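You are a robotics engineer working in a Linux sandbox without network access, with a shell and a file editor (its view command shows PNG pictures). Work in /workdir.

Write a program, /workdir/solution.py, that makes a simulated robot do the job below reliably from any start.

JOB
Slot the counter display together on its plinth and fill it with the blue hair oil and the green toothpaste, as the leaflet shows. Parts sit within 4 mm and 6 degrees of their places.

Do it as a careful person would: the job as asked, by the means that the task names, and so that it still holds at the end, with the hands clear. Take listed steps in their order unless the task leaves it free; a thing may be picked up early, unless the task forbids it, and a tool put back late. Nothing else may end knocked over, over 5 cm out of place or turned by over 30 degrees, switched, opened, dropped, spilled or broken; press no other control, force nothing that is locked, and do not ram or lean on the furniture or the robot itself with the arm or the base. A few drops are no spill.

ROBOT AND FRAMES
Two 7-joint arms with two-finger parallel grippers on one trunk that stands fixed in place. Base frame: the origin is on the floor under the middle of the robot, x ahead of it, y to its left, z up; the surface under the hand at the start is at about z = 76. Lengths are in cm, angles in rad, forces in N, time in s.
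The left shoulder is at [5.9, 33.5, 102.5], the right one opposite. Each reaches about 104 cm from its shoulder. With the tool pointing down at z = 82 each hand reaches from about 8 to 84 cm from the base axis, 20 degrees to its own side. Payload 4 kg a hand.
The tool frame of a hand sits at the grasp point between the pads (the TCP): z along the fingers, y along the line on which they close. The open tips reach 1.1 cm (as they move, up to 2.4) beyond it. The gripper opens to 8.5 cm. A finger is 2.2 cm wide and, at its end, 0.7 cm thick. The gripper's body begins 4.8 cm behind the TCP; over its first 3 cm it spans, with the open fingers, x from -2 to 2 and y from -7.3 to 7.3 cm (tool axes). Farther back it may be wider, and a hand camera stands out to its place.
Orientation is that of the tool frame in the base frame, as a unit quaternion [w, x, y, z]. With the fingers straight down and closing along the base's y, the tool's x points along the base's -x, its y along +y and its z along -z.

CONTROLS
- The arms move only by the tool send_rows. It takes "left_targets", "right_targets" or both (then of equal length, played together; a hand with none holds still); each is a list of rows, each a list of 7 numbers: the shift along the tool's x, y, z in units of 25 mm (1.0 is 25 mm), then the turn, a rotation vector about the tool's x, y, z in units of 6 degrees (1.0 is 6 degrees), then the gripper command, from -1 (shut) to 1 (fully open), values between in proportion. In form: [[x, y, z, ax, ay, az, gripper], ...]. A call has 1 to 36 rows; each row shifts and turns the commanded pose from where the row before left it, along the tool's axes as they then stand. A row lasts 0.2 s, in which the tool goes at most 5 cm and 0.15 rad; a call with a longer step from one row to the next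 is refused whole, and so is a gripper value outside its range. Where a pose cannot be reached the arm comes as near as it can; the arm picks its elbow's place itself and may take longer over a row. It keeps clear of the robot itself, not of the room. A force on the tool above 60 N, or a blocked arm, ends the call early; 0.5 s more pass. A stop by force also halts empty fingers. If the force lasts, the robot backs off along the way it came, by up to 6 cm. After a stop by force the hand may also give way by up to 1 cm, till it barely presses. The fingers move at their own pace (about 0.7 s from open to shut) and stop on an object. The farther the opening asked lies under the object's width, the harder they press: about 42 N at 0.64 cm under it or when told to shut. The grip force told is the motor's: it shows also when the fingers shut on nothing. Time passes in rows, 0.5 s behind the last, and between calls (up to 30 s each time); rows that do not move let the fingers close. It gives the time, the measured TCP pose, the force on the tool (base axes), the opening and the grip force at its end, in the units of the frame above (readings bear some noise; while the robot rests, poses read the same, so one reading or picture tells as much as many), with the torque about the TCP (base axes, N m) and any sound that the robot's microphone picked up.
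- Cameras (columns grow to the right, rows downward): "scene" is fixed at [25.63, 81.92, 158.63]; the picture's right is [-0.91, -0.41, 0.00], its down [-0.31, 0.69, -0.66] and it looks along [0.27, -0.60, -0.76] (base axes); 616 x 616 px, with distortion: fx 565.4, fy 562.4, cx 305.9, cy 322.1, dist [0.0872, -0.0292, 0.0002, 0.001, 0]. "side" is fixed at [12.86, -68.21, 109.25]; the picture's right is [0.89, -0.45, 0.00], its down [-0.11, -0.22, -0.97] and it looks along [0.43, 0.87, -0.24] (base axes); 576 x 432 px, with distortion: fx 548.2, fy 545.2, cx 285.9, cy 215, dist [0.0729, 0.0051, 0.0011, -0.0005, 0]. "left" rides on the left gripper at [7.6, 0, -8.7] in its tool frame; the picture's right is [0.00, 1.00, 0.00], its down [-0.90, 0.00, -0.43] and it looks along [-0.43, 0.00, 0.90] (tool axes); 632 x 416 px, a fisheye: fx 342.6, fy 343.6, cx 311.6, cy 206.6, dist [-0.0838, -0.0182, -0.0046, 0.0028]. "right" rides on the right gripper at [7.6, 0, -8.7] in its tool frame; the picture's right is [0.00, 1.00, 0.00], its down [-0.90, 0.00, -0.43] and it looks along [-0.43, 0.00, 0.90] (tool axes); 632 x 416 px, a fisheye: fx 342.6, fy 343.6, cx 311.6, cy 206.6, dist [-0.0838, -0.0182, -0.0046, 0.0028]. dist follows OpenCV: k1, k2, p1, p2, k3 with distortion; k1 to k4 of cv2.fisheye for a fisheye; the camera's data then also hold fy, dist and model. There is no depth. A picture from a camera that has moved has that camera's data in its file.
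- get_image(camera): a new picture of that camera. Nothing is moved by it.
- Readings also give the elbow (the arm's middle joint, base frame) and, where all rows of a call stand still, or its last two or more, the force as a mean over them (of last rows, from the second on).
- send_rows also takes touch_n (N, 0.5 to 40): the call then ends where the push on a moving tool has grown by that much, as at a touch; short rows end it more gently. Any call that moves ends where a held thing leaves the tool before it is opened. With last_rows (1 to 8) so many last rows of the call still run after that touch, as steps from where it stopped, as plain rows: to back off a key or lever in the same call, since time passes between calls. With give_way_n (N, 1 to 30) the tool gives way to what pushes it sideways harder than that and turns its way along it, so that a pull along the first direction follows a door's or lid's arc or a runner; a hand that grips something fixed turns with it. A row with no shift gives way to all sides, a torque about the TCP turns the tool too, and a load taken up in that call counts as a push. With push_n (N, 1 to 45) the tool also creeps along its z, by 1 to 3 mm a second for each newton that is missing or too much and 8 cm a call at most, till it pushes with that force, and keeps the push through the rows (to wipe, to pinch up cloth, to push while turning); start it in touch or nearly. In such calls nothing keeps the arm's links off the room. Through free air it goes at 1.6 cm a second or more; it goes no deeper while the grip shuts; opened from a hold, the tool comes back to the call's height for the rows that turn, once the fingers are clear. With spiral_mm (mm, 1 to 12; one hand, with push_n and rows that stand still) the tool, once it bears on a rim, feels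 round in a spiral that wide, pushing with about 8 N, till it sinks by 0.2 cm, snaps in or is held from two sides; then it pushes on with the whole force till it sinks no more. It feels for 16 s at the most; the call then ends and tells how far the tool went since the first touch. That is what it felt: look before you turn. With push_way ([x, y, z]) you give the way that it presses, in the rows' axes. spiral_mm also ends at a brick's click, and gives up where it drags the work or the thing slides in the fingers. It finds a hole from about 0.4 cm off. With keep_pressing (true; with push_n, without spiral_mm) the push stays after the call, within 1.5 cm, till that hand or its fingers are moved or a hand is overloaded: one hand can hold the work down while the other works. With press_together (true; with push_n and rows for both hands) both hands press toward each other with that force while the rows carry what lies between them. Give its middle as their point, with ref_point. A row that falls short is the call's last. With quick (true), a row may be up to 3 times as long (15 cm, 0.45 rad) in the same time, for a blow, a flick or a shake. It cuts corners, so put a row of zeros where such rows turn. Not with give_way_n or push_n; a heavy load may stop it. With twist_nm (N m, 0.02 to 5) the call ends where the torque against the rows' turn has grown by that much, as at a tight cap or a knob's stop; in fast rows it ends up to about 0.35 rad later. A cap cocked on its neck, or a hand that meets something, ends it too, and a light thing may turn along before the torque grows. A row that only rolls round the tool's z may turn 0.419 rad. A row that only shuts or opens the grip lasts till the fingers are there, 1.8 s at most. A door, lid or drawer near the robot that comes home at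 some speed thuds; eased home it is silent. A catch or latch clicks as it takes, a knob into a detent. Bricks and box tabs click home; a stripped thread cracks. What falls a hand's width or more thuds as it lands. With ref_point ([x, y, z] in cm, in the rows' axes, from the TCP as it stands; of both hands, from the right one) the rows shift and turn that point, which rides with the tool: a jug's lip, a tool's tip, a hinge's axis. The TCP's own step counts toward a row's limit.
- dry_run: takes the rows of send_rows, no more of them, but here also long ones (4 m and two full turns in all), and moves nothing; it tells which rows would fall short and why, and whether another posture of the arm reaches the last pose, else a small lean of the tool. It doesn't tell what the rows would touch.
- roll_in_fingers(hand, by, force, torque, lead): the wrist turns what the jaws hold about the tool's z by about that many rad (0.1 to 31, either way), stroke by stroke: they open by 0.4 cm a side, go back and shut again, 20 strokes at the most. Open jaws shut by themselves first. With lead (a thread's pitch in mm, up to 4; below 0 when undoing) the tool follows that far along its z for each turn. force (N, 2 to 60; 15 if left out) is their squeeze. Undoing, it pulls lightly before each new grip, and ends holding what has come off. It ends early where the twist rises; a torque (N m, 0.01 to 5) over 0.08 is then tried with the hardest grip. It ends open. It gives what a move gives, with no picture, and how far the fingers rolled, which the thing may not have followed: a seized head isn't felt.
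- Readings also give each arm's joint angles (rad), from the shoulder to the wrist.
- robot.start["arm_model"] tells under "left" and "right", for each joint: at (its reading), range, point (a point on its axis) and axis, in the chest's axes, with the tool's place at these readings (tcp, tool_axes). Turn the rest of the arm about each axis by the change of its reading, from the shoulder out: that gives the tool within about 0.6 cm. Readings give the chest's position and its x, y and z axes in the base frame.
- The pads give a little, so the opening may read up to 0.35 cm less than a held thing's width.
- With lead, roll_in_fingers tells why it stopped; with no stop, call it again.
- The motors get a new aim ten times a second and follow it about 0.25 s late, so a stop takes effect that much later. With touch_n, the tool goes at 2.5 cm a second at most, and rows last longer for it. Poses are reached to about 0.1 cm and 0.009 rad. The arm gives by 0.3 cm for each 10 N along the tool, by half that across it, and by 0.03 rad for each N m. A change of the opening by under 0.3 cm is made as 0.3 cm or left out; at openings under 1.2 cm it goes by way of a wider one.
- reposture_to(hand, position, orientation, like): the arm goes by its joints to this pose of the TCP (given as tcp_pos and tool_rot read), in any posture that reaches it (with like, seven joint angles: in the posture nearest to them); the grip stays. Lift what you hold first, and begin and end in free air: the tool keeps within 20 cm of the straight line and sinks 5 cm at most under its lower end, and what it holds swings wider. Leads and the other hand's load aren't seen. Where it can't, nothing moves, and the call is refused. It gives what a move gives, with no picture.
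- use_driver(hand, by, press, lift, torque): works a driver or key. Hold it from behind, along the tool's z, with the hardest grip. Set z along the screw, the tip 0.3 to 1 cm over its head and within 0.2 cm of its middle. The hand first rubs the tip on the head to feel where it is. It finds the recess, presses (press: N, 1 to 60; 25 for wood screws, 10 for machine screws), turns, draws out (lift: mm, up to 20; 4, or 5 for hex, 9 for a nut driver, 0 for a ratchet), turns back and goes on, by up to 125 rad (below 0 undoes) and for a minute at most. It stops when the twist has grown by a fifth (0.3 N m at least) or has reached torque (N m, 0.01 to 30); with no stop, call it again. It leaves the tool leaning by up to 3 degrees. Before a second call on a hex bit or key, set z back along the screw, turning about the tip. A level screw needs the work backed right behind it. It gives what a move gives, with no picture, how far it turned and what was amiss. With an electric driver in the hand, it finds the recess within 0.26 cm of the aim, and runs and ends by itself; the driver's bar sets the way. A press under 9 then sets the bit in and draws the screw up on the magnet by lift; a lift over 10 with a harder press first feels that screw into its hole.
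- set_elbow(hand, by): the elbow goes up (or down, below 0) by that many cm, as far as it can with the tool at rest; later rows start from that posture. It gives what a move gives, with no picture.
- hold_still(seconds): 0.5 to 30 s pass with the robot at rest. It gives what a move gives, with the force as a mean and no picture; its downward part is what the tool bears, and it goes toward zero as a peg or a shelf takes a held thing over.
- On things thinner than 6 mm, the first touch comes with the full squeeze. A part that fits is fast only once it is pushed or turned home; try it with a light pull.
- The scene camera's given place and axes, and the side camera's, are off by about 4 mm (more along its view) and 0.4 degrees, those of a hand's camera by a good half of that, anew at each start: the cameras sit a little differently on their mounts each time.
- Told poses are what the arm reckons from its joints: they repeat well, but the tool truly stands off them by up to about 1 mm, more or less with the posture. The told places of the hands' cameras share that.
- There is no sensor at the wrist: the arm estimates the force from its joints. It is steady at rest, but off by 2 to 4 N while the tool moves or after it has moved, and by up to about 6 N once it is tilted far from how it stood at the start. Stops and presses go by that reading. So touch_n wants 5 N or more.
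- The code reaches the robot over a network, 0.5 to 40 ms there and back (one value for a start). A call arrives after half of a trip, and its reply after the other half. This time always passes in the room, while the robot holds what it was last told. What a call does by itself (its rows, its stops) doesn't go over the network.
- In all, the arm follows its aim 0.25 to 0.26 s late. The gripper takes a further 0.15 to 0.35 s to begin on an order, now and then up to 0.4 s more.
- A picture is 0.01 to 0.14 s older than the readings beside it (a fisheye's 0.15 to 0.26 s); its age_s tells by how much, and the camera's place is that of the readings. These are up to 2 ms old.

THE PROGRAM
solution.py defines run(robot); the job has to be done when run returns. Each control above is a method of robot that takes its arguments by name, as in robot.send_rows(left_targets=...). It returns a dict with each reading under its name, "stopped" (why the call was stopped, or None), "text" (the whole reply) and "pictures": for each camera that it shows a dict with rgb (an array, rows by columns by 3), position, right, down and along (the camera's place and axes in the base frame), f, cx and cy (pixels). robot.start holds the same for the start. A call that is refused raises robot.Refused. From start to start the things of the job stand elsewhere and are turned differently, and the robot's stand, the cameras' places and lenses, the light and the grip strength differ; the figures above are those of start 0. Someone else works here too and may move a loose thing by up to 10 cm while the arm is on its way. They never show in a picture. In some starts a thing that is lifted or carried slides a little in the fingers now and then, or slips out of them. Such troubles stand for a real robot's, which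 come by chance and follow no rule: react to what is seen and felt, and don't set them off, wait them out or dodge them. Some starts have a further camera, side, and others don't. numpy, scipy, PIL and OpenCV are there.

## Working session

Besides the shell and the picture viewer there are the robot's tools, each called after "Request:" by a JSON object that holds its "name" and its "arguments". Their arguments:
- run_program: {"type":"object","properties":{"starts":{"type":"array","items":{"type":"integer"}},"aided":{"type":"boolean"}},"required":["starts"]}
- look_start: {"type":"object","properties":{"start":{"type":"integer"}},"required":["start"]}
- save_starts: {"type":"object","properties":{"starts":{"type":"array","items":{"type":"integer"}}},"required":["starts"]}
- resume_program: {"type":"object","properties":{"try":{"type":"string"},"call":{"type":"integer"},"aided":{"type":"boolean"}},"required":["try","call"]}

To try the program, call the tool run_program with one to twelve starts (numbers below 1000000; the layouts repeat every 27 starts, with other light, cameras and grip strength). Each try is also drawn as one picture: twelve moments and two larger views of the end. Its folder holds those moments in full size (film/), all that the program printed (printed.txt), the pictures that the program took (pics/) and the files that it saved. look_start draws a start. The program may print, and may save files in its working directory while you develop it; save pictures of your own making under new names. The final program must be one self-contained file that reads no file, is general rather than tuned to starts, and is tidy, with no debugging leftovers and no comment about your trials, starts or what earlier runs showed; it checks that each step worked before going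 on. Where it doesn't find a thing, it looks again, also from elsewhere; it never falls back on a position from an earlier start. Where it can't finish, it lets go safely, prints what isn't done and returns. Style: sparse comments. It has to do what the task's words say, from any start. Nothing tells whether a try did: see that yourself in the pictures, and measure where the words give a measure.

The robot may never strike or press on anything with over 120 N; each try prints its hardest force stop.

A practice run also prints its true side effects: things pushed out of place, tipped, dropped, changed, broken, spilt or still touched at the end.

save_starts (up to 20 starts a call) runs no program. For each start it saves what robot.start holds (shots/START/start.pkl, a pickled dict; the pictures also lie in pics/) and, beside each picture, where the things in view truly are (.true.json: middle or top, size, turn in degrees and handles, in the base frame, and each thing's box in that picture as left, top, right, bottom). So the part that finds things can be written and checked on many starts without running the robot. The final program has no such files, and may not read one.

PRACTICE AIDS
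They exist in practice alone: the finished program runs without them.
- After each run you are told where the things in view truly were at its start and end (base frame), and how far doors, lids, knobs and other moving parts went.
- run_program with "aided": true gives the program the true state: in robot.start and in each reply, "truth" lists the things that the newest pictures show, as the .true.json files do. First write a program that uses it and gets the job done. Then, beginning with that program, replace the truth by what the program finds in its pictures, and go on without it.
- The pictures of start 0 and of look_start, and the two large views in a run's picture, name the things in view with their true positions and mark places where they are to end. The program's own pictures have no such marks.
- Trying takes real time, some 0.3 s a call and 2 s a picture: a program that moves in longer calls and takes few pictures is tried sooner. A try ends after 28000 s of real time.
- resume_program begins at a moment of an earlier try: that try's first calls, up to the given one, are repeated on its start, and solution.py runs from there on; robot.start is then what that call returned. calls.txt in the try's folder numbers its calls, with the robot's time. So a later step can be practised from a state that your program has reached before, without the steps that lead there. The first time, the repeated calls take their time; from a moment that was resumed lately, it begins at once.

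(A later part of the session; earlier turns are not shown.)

View /tmp/o.png

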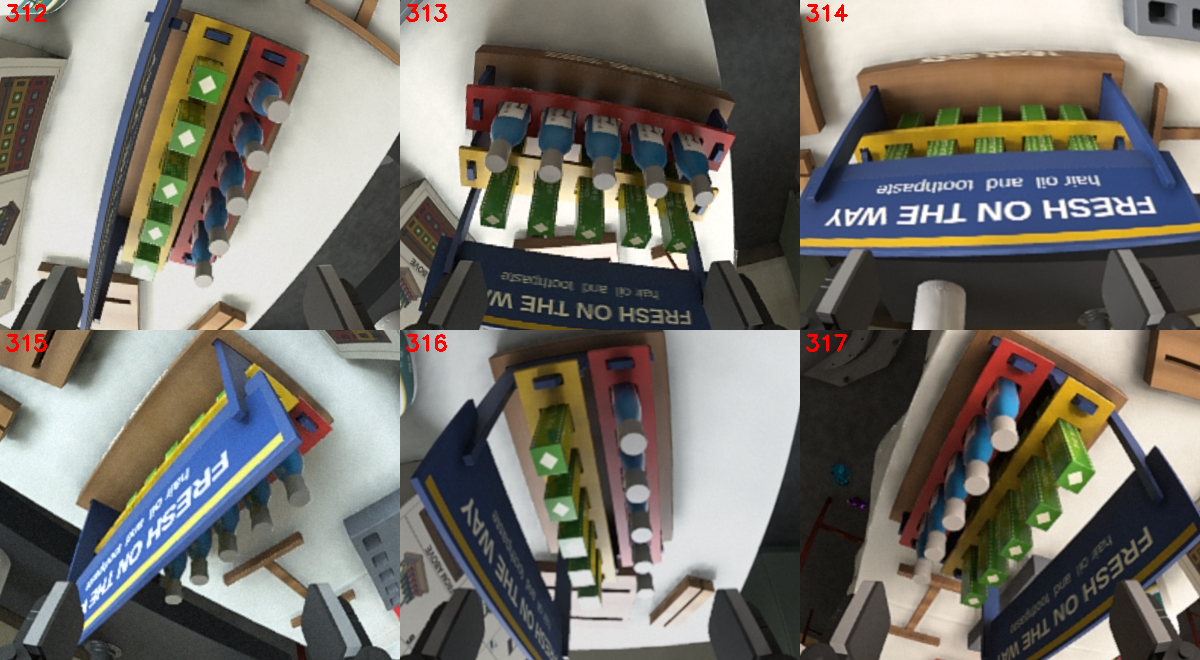

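```bash
cd /workdir && cmp solution.py dev/final_v9.py && echo same && wc -l solution.py && cat dev/final_results.txt && echo ---- && cat dev/chk.py && echo ---- && cat dev/ends.py && ls runs | tail -5
```

```text
same
1993 solution.py
300 slots 10 worst mm 1.7 (#6) deg 1 (#12)
301 slots 10 worst mm 1.5 (#13) deg 2 (#14)
302 slots 10 worst mm 1.3 (#13) deg 1 (#2)
303 slots 10 worst mm 2.3 (#10) deg 2 (#12)
304 slots 10 worst mm 2.6 (#11) deg 1 (#6)
305 slots 10 worst mm 1.4 (#14) deg 1 (#2)
v9:
306 slots 10 worst mm 2.5 (#6) deg 1 (#13)
307 slots 10 worst mm 1.7 (#14) deg 0 (#0)
308 slots 10 worst mm 2.3 (#12) deg 1 (#12)
309 slots 10 worst mm 1.6 (#7) deg 1 (#9)
310 slots 10 worst mm 1.9 (#13) deg 1 (#14)
311 slots 10 worst mm 1.7 (#12) deg 1 (#5)
312 slots 10 worst mm 1.5 (#3) deg 1 (#5)
313 slots 10 worst mm 1.6 (#7) deg 1 (#12)
314 slots 10 worst mm 1.9 (#14) deg 1 (#4)
315 slots 10 worst mm 1.4 (#9) deg 1 (#9)
316 slots 10 worst mm 1.4 (#4) deg 2 (#14)
317 slots 10 worst mm 1.4 (#14) deg 1 (#14)
----
import sys,numpy as np
# lines: start, then x y yaw for plinth, panel, panel, red, yellow, header, (bottle, carton)*5
for line in sys.stdin:
    v=np.array(line.split(),float)
    if not len(v): continue
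    s,v=int(v[0]),v[1:].reshape(-1,3)
    d=v[1,:2]-v[2,:2]; a=np.radians(v[0,2]); a+=np.clip((np.arctan2(d[1],d[0])-a+np.pi/2)%np.pi-np.pi/2,-.0087,.0087)
    q=(v[1:,:2]-v[0,:2])@np.array([[np.cos(a),-np.sin(a)],[np.sin(a),np.cos(a)]]); q*=np.sign(q[4,1])
    ys=[0,0,-3.4,1.7,5.1]+[-3.4,1.7]*5
    xs=[10.8*np.sign(q[0,0]),10.8*np.sign(q[1,0]),0,0,0]+list(np.round(q[5:,0]/3.8)*3.8)
    e=np.hypot(q[:,0]-xs,q[:,1]-ys); r=abs((v[1:,2]-v[0,2]+90)%180-90)
    print(s,'slots',len({(round(x,1),y) for x,y in zip(xs[5:],ys[5:])}),'worst mm %.1f (#%d) deg %.0f (#%d)'%(10*e.max(),e.argmax(),r.max(),r.argmax()))
----
import sys,glob,cv2,numpy as np
ims=[]
for d in sorted(glob.glob(f'/workdir/runs/{sys.argv[1]}_*')):
    f=sorted(glob.glob(d+'/pics/*.png'),key=lambda p:int(p.split('/')[-1].split('_')[0]))[-1]
    im=cv2.imread(f)[0:330,116:516].copy(); cv2.putText(im,d.split('start')[1],(5,20),0,.7,(0,0,255),2); ims.append(im)
while len(ims)%3: ims.append(0*ims[0])
cv2.imwrite('/tmp/o.png',np.vstack([np.hstack(ims[i:i+3]) for i in range(0,len(ims),3)]))
037_start313
037_start314
037_start315
037_start316
037_start317
```

Request:
{"name": "run_program", "arguments": {"starts": [318,319,320,321,322,323]}}

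```text
start 318: the program ran to its end; ended at 1120 s after 784 calls; force stops 0; side effects: none; picture: runs/038_start318/film.png
truly, at the start (base frame, cm): display plinth middle [46.0, 23.5, 77.1], turned 11.0 degrees; blue side panel middle [53.7, 53.7, 84.8], turned -73.0 degrees; blue side panel middle [56.1, 46.1, 84.8], turned -73.0 degrees; red shelf middle [40.8, -7.1, 77.8], turned -76.0 degrees; yellow shelf middle [48.2, -5.3, 77.8], turned -76.0 degrees; header card middle [40.3, 50.4, 80.2], turned -101.0 degrees; blue hair oil bottle middle [59.2, 1.9, 81.8], turned -92.0 degrees; green toothpaste carton middle [65.2, 1.7, 82.1], turned -92.0 degrees; blue hair oil bottle middle [59.0, -2.9, 81.8], turned -92.0 degrees; green toothpaste carton middle [65.0, -3.1, 82.1], turned -92.0 degrees; blue hair oil bottle middle [58.8, -7.7, 81.8], turned -92.0 degrees; green toothpaste carton middle [64.8, -7.9, 82.1], turned -92.0 degrees; blue hair oil bottle middle [58.6, -12.5, 81.8], turned -92.0 degrees; green toothpaste carton middle [64.6, -12.7, 82.1], turned -92.0 degrees; blue hair oil bottle middle [58.4, -17.3, 81.8], turned -92.0 degrees; green toothpaste carton middle [64.4, -17.5, 82.1], turned -92.0 degrees
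truly, at the end (base frame, cm): display plinth middle [46.0, 23.5, 77.1], turned 11.0 degrees; blue side panel middle [56.6, 25.5, 84.8], turned 11.0 degrees; blue side panel middle [35.4, 21.4, 84.8], turned 11.0 degrees; red shelf middle [46.7, 20.2, 81.4], turned 11.0 degrees; yellow shelf middle [45.7, 25.2, 83.4], turned 11.0 degrees; header card middle [45.0, 28.5, 92.8], turned -169.0 degrees; blue hair oil bottle middle [54.1, 21.6, 83.4], turned 11.0 degrees; green toothpaste carton middle [53.1, 26.6, 83.7], turned 11.0 degrees; blue hair oil bottle middle [50.4, 20.9, 83.4], turned 12.0 degrees; green toothpaste carton middle [49.4, 25.9, 83.7], turned -169.0 degrees; blue hair oil bottle middle [46.6, 20.2, 83.4], turned 12.0 degrees; green toothpaste carton middle [45.6, 25.2, 83.7], turned -169.0 degrees; blue hair oil bottle middle [43.0, 19.5, 83.4], turned 13.0 degrees; green toothpaste carton middle [41.9, 24.5, 83.7], turned 11.0 degrees; blue hair oil bottle middle [39.2, 18.7, 83.4], turned 11.0 degrees; green toothpaste carton middle [38.3, 23.7, 83.7], turned 12.0 degrees
truly, parts that move: spray bottle trigger turns from 0 (shut) to 20 (open) degrees: -0 at the start, -0 to -0 on the way, -0 at the end
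Setback: the header card slipped out of the fingers.

start 319: the program ran to its end; ended at 2198 s after 573 calls; force stops 0; side effects: cd front on the floor; picture: runs/038_start319/film.png
truly, at the start (base frame, cm): display plinth middle [49.5, 14.4, 77.1], turned 2.0 degrees; blue side panel middle [54.8, 42.7, 84.8], turned -100.0 degrees; blue side panel middle [53.4, 34.8, 84.8], turned -100.0 degrees; red shelf middle [39.7, -15.1, 77.8], turned -78.0 degrees; yellow shelf middle [47.1, -13.5, 77.8], turned -78.0 degrees; header card middle [37.6, 40.4, 80.2], turned -91.0 degrees; blue hair oil bottle middle [61.2, -12.4, 81.8], turned -98.0 degrees; green toothpaste carton middle [67.2, -13.2, 82.1], turned -98.0 degrees; blue hair oil bottle middle [60.6, -17.1, 81.8], turned -98.0 degrees; green toothpaste carton middle [66.5, -18.0, 82.1], turned -98.0 degrees; blue hair oil bottle middle [59.9, -21.9, 81.8], turned -98.0 degrees; green toothpaste carton middle [65.9, -22.7, 82.1], turned -98.0 degrees; blue hair oil bottle middle [59.3, -26.7, 81.8], turned -98.0 degrees; green toothpaste carton middle [65.2, -27.5, 82.1], turned -98.0 degrees; blue hair oil bottle middle [58.6, -31.4, 81.8], turned -98.0 degrees; green toothpaste carton middle [64.6, -32.2, 82.1], turned -98.0 degrees
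truly, at the end (base frame, cm): display plinth middle [49.5, 14.4, 77.1], turned 2.0 degrees; blue side panel middle [60.3, 14.8, 84.8], turned 2.0 degrees; blue side panel middle [38.8, 14.0, 84.8], turned 2.0 degrees; red shelf middle [18.9, -16.5, 15.0], turned 43.0 degrees; yellow shelf middle [49.5, 16.0, 83.4], turned 2.0 degrees; header card middle [37.6, 40.4, 80.2], turned -91.0 degrees; blue hair oil bottle middle [61.2, -12.4, 81.8], turned -98.0 degrees; green toothpaste carton middle [67.2, -13.2, 82.1], turned -98.0 degrees; blue hair oil bottle middle [60.6, -17.1, 81.8], turned -98.0 degrees; green toothpaste carton middle [66.5, -18.0, 82.1], turned -98.0 degrees; blue hair oil bottle middle [59.9, -21.9, 81.8], turned -98.0 degrees; green toothpaste carton middle [65.9, -22.7, 82.1], turned -98.0 degrees; blue hair oil bottle middle [59.3, -26.7, 81.8], turned -98.0 degrees; green toothpaste carton middle [65.2, -27.5, 82.1], turned -98.0 degrees; blue hair oil bottle middle [58.6, -31.4, 81.8], turned -98.0 degrees; green toothpaste carton middle [64.6, -32.2, 82.1], turned -98.0 degrees
Setback: the red shelf slipped out of the fingers.
Setback: could not find the red shelf.
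Setback: could not find the red shelf.
Setback: could not find the red shelf.
Setback: could not find the red shelf.
Setback: could not find the red shelf.
Setback: could not find the red shelf.
Setback: could not find the red shelf.
Setback: could not find the red shelf.
Setback: could not find the red shelf.
Setback: could not find the red shelf.
Setback: could not find the red shelf.
Stopped: too many setbacks. Not in place: red shelf, toothpaste carton, toothpaste carton, toothpaste carton, toothpaste carton, toothpaste carton, hair oil bottle, hair oil bottle, hair oil bottle, hair oil bottle, hair oil bottle, header card.

start 320: the program ran to its end; ended at 1067 s after 747 calls; force stops 0; side effects: none; picture: runs/038_start320/film.png
truly, at the start (base frame, cm): display plinth middle [55.6, 14.3, 77.1], turned 78.0 degrees; blue side panel middle [61.1, 49.8, 84.8], turned -90.0 degrees; blue side panel middle [61.2, 41.8, 84.8], turned -90.0 degrees; red shelf middle [45.4, -16.9, 77.8], turned -81.0 degrees; yellow shelf middle [52.9, -15.7, 77.8], turned -81.0 degrees; header card middle [49.1, 43.6, 80.2], turned -97.0 degrees; blue hair oil bottle middle [61.7, -8.2, 81.8], turned -83.0 degrees; green toothpaste carton middle [67.6, -7.5, 82.1], turned -83.0 degrees; blue hair oil bottle middle [62.2, -12.9, 81.8], turned -83.0 degrees; green toothpaste carton middle [68.2, -12.3, 82.1], turned -83.0 degrees; blue hair oil bottle middle [62.8, -17.7, 81.8], turned -83.0 degrees; green toothpaste carton middle [68.8, -17.0, 82.1], turned -83.0 degrees; blue hair oil bottle middle [63.4, -22.5, 81.8], turned -83.0 degrees; green toothpaste carton middle [69.3, -21.8, 82.1], turned -83.0 degrees; blue hair oil bottle middle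 [63.9, -27.3, 81.8], turned -83.0 degrees; green toothpaste carton middle [69.9, -26.6, 82.1], turned -83.0 degrees
truly, at the end (base frame, cm): display plinth middle [55.6, 14.3, 77.1], turned 78.0 degrees; blue side panel middle [57.8, 24.9, 84.8], turned -102.0 degrees; blue side panel middle [53.2, 3.8, 84.8], turned -102.0 degrees; red shelf middle [52.3, 15.0, 81.4], turned -102.0 degrees; yellow shelf middle [57.2, 13.9, 83.4], turned -103.0 degrees; header card middle [60.5, 13.2, 92.8], turned -102.0 degrees; blue hair oil bottle middle [53.9, 22.3, 83.4], turned 78.0 degrees; green toothpaste carton middle [58.8, 21.3, 83.7], turned 78.0 degrees; blue hair oil bottle middle [53.0, 18.8, 83.4], turned -102.0 degrees; green toothpaste carton middle [58.0, 17.6, 83.7], turned -103.0 degrees; blue hair oil bottle middle [52.3, 15.1, 83.4], turned -102.0 degrees; green toothpaste carton middle [57.3, 13.8, 83.7], turned -102.0 degrees; blue hair oil bottle middle [51.5, 11.3, 83.4], turned -102.0 degrees; green toothpaste carton middle [56.3, 10.1, 83.7], turned -103.0 degrees; blue hair oil bottle middle [50.8, 7.6, 83.4], turned -102.0 degrees; green toothpaste carton middle [55.6, 6.6, 83.7], turned -103.0 degrees

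start 321: the program ran to its end; ended at 1054 s after 748 calls; force stops 0; side effects: none; picture: runs/038_start321/film.png
truly, at the start (base frame, cm): display plinth middle [61.5, 23.6, 77.1], turned -94.0 degrees; blue side panel middle [64.3, 56.0, 84.8], turned -74.0 degrees; blue side panel middle [66.5, 48.3, 84.8], turned -74.0 degrees; red shelf middle [49.6, -9.4, 77.8], turned -85.0 degrees; yellow shelf middle [57.1, -8.8, 77.8], turned -85.0 degrees; header card middle [47.7, 52.2, 80.2], turned -101.0 degrees; blue hair oil bottle middle [68.0, -1.0, 81.8], turned -92.0 degrees; green toothpaste carton middle [74.0, -1.3, 82.1], turned -92.0 degrees; blue hair oil bottle middle [67.8, -5.8, 81.8], turned -92.0 degrees; green toothpaste carton middle [73.8, -6.1, 82.1], turned -92.0 degrees; blue hair oil bottle middle [67.6, -10.6, 81.8], turned -92.0 degrees; green toothpaste carton middle [73.6, -10.9, 82.1], turned -92.0 degrees; blue hair oil bottle middle [67.4, -15.4, 81.8], turned -92.0 degrees; green toothpaste carton middle [73.3, -15.7, 82.1], turned -92.0 degrees; blue hair oil bottle middle [67.1, -20.2, 81.8], turned -92.0 degrees; green toothpaste carton middle [73.1, -20.5, 82.1], turned -92.0 degrees
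truly, at the end (base frame, cm): display plinth middle [61.5, 23.6, 77.1], turned -93.0 degrees; blue side panel middle [62.1, 34.3, 84.8], turned -94.0 degrees; blue side panel middle [60.8, 12.8, 84.8], turned -93.0 degrees; red shelf middle [58.1, 23.8, 81.4], turned -94.0 degrees; yellow shelf middle [63.1, 23.5, 83.4], turned -94.0 degrees; header card middle [66.6, 23.2, 92.8], turned -94.0 degrees; blue hair oil bottle middle [58.6, 31.4, 83.4], turned 86.0 degrees; green toothpaste carton middle [63.6, 31.1, 83.7], turned -93.0 degrees; blue hair oil bottle middle [58.4, 27.6, 83.4], turned 86.0 degrees; green toothpaste carton middle [63.3, 27.4, 83.7], turned -94.0 degrees; blue hair oil bottle middle [58.1, 23.8, 83.4], turned -94.0 degrees; green toothpaste carton middle [63.1, 23.5, 83.7], turned -93.0 degrees; blue hair oil bottle middle [57.9, 20.0, 83.4], turned -94.0 degrees; green toothpaste carton middle [62.9, 19.6, 83.7], turned -94.0 degrees; blue hair oil bottle middle [57.5, 16.3, 83.4], turned -93.0 degrees; green toothpaste carton middle [62.6, 16.0, 83.7], turned -94.0 degrees

start 322: the program ran to its end; ended at 1049 s after 725 calls; force stops 0; side effects: none; picture: runs/038_start322/film.png
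truly, at the start (base frame, cm): display plinth middle [55.1, 28.5, 77.1], turned -88.0 degrees; blue side panel middle [54.1, 56.4, 84.8], turned -98.0 degrees; blue side panel middle [53.0, 48.5, 84.8], turned -98.0 degrees; red shelf middle [41.9, -8.0, 77.8], turned -94.0 degrees; yellow shelf middle [49.5, -8.5, 77.8], turned -94.0 degrees; header card middle [37.1, 51.6, 80.2], turned -100.0 degrees; blue hair oil bottle middle [57.9, 6.9, 81.8], turned -86.0 degrees; green toothpaste carton middle [63.9, 7.3, 82.1], turned -86.0 degrees; blue hair oil bottle middle [58.3, 2.1, 81.8], turned -86.0 degrees; green toothpaste carton middle [64.3, 2.5, 82.1], turned -86.0 degrees; blue hair oil bottle middle [58.6, -2.7, 81.8], turned -86.0 degrees; green toothpaste carton middle [64.6, -2.2, 82.1], turned -86.0 degrees; blue hair oil bottle middle [58.9, -7.4, 81.8], turned -86.0 degrees; green toothpaste carton middle [64.9, -7.0, 82.1], turned -86.0 degrees; blue hair oil bottle middle [59.3, -12.2, 81.8], turned -86.0 degrees; green toothpaste carton middle [65.3, -11.8, 82.1], turned -86.0 degrees
truly, at the end (base frame, cm): display plinth middle [55.0, 28.5, 77.1], turned -88.0 degrees; blue side panel middle [54.7, 39.3, 84.8], turned -88.0 degrees; blue side panel middle [55.4, 17.7, 84.8], turned -88.0 degrees; red shelf middle [51.7, 28.4, 81.4], turned -88.0 degrees; yellow shelf middle [56.7, 28.5, 83.4], turned -88.0 degrees; header card middle [60.1, 28.7, 92.8], turned -88.0 degrees; blue hair oil bottle middle [51.4, 36.0, 83.4], turned -88.0 degrees; green toothpaste carton middle [56.4, 36.1, 83.7], turned -88.0 degrees; blue hair oil bottle middle [51.5, 32.2, 83.4], turned -88.0 degrees; green toothpaste carton middle [56.6, 32.4, 83.7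], turned -88.0 degrees; blue hair oil bottle middle [51.7, 28.5, 83.4], turned -88.0 degrees; green toothpaste carton middle [56.8, 28.5, 83.7], turned -88.0 degrees; blue hair oil bottle middle [51.8, 24.6, 83.4], turned -89.0 degrees; green toothpaste carton middle [56.9, 24.8, 83.7], turned -88.0 degrees; blue hair oil bottle middle [52.0, 20.9, 83.4], turned -88.0 degrees; green toothpaste carton middle [57.0, 21.0, 83.7], turned -88.0 degrees

start 323: the program ran to its end; ended at 975 s after 732 calls; force stops 0; side effects: none; picture: runs/038_start323/film.png
truly, at the start (base frame, cm): display plinth middle [56.1, 23.5, 77.1], turned -16.0 degrees; blue side panel middle [62.8, 55.3, 84.8], turned -100.0 degrees; blue side panel middle [61.4, 47.4, 84.8], turned -100.0 degrees; red shelf middle [51.4, -14.1, 77.8], turned -87.0 degrees; yellow shelf middle [59.0, -13.8, 77.8], turned -87.0 degrees; header card middle [47.4, 51.3, 80.2], turned -80.0 degrees; blue hair oil bottle middle [67.4, 4.6, 81.8], turned -93.0 degrees; green toothpaste carton middle [73.3, 4.3, 82.1], turned -93.0 degrees; blue hair oil bottle middle [67.1, -0.2, 81.8], turned -93.0 degrees; green toothpaste carton middle [73.1, -0.5, 82.1], turned -93.0 degrees; blue hair oil bottle middle [66.8, -5.0, 81.8], turned -93.0 degrees; green toothpaste carton middle [72.8, -5.3, 82.1], turned -93.0 degrees; blue hair oil bottle middle [66.6, -9.8, 81.8], turned -93.0 degrees; green toothpaste carton middle [72.6, -10.1, 82.1], turned -93.0 degrees; blue hair oil bottle middle [66.3, -14.6, 81.8], turned -93.0 degrees; green toothpaste carton middle [72.3, -14.9, 82.1], turned -93.0 degrees
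truly, at the end (base frame, cm): display plinth middle [56.1, 23.5, 77.1], turned -16.0 degrees; blue side panel middle [66.5, 20.5, 84.8], turned -16.0 degrees; blue side panel middle [45.7, 26.6, 84.8], turned -16.0 degrees; red shelf middle [55.2, 20.3, 81.4], turned -16.0 degrees; yellow shelf middle [56.5, 25.1, 83.4], turned 164.0 degrees; header card middle [57.6, 28.4, 92.8], turned 164.0 degrees; blue hair oil bottle middle [62.5, 18.2, 83.4], turned -17.0 degrees; green toothpaste carton middle [63.8, 22.9, 83.7], turned -16.0 degrees; blue hair oil bottle middle [58.9, 19.3, 83.4], turned -16.0 degrees; green toothpaste carton middle [60.1, 24.1, 83.7], turned -17.0 degrees; blue hair oil bottle middle [55.1, 20.3, 83.4], turned -16.0 degrees; green toothpaste carton middle [56.5, 25.1, 83.7], turned -17.0 degrees; blue hair oil bottle middle [51.5, 21.3, 83.4], turned -17.0 degrees; green toothpaste carton middle [52.8, 26.2, 83.7], turned -16.0 degrees; blue hair oil bottle middle [47.8, 22.3, 83.4], turned -16.0 degrees; green toothpaste carton middle [49.2, 27.1, 83.7], turned -17.0 degrees
```

View /workdir/runs/038_start319/film.png

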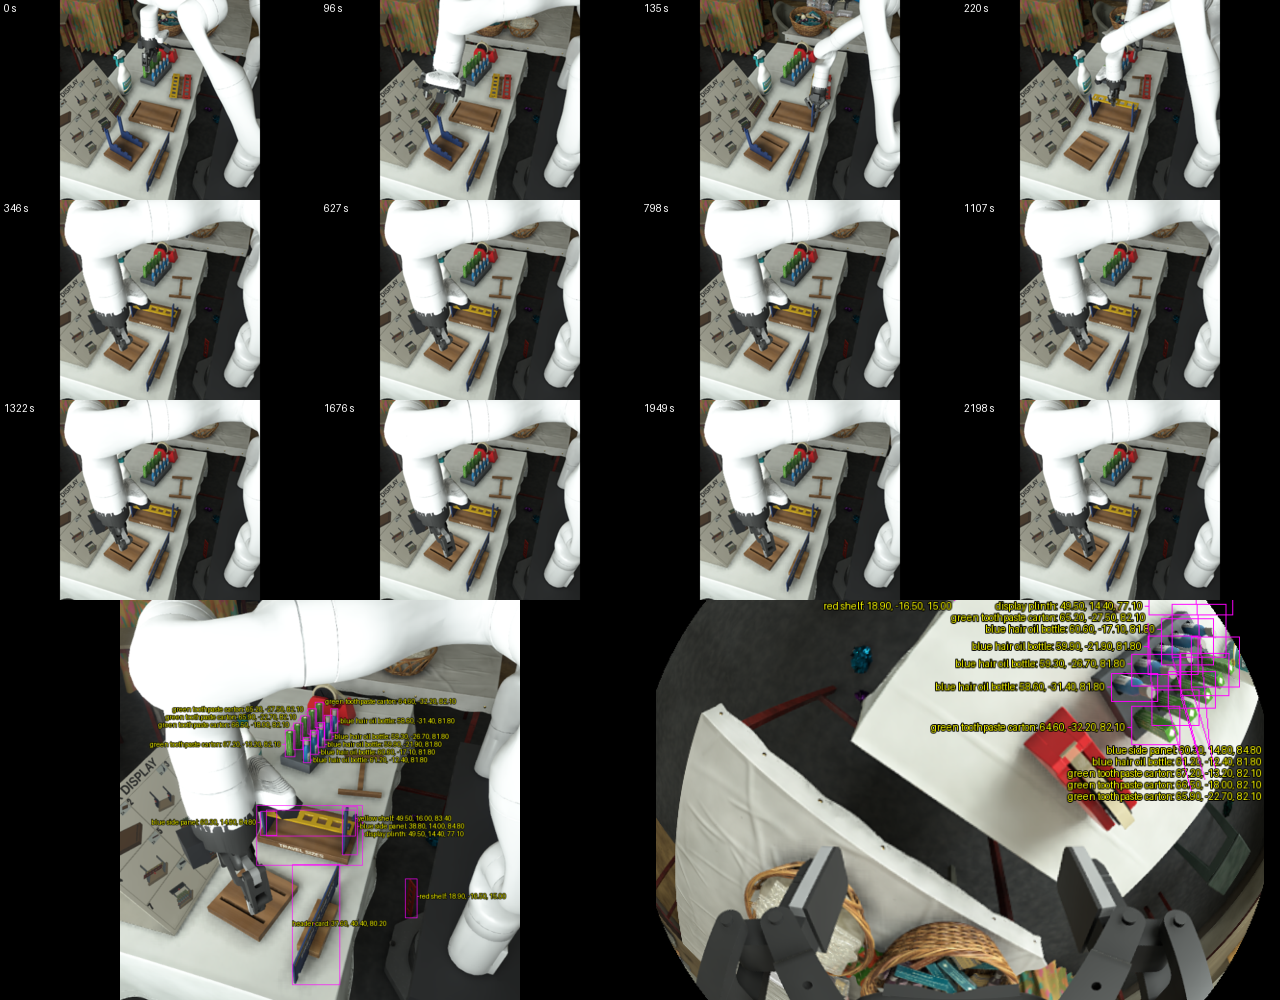

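```bash
cd /workdir && ls runs/038_start319 && cat runs/038_start319/printed.txt | head -30 && grep -n -i -E "left the|leaves|slip|thud|sound|stopped|fell" runs/038_start319/calls.txt | head -20; echo; head -5 runs/038_start319/calls.txt; echo ...; grep -n -i -E "left the|leaves|slip|thud|sound|fell" runs/038_start318/calls.txt | head; ls dev; ls /tmp/src_v9
```

```text
calls.txt
film
film.png
pics
printed.txt
solution.py
Setback: the red shelf slipped out of the fingers.
Setback: could not find the red shelf.
Setback: could not find the red shelf.
Setback: could not find the red shelf.
Setback: could not find the red shelf.
Setback: could not find the red shelf.
Setback: could not find the red shelf.
Setback: could not find the red shelf.
Setback: could not find the red shelf.
Setback: could not find the red shelf.
Setback: could not find the red shelf.
Setback: could not find the red shelf.
Stopped: too many setbacks. Not in place: red shelf, toothpaste carton, toothpaste carton, toothpaste carton, toothpaste carton, toothpaste carton, hair oil bottle, hair oil bottle, hair oil bottle, hair oil bottle, hair oil bottle, header card.

1 0.1 s dry_run
2 2.2 s send_rows
3 3.4 s hold_still
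4 3.4 s get_image
5 3.4 s dry_run
...
badplot.py
botdata.py
botfit.py
cal0.py
calls.py
camlib.py
cartdata.py
chk.py
common.py
crop.py
ed.py
ends.py
errs.py
exp_drag.py
final_results.txt
final_v8.py
final_v9.py
hook.py
joints.py
leaf.py
lg.py
lifttest.py
lint.py
loads.py
loadtest.py
loose.py
mc.py
mv.py
replay.py
slides.py
slips.py
smoke.py
snap.py
snaps.py
track.py
tries.sh
a_geom.py
b_shapes.py
c_hand.py
d_vision.py
e_arms.py
f_table.py
g_plan.py
h_job.py
```

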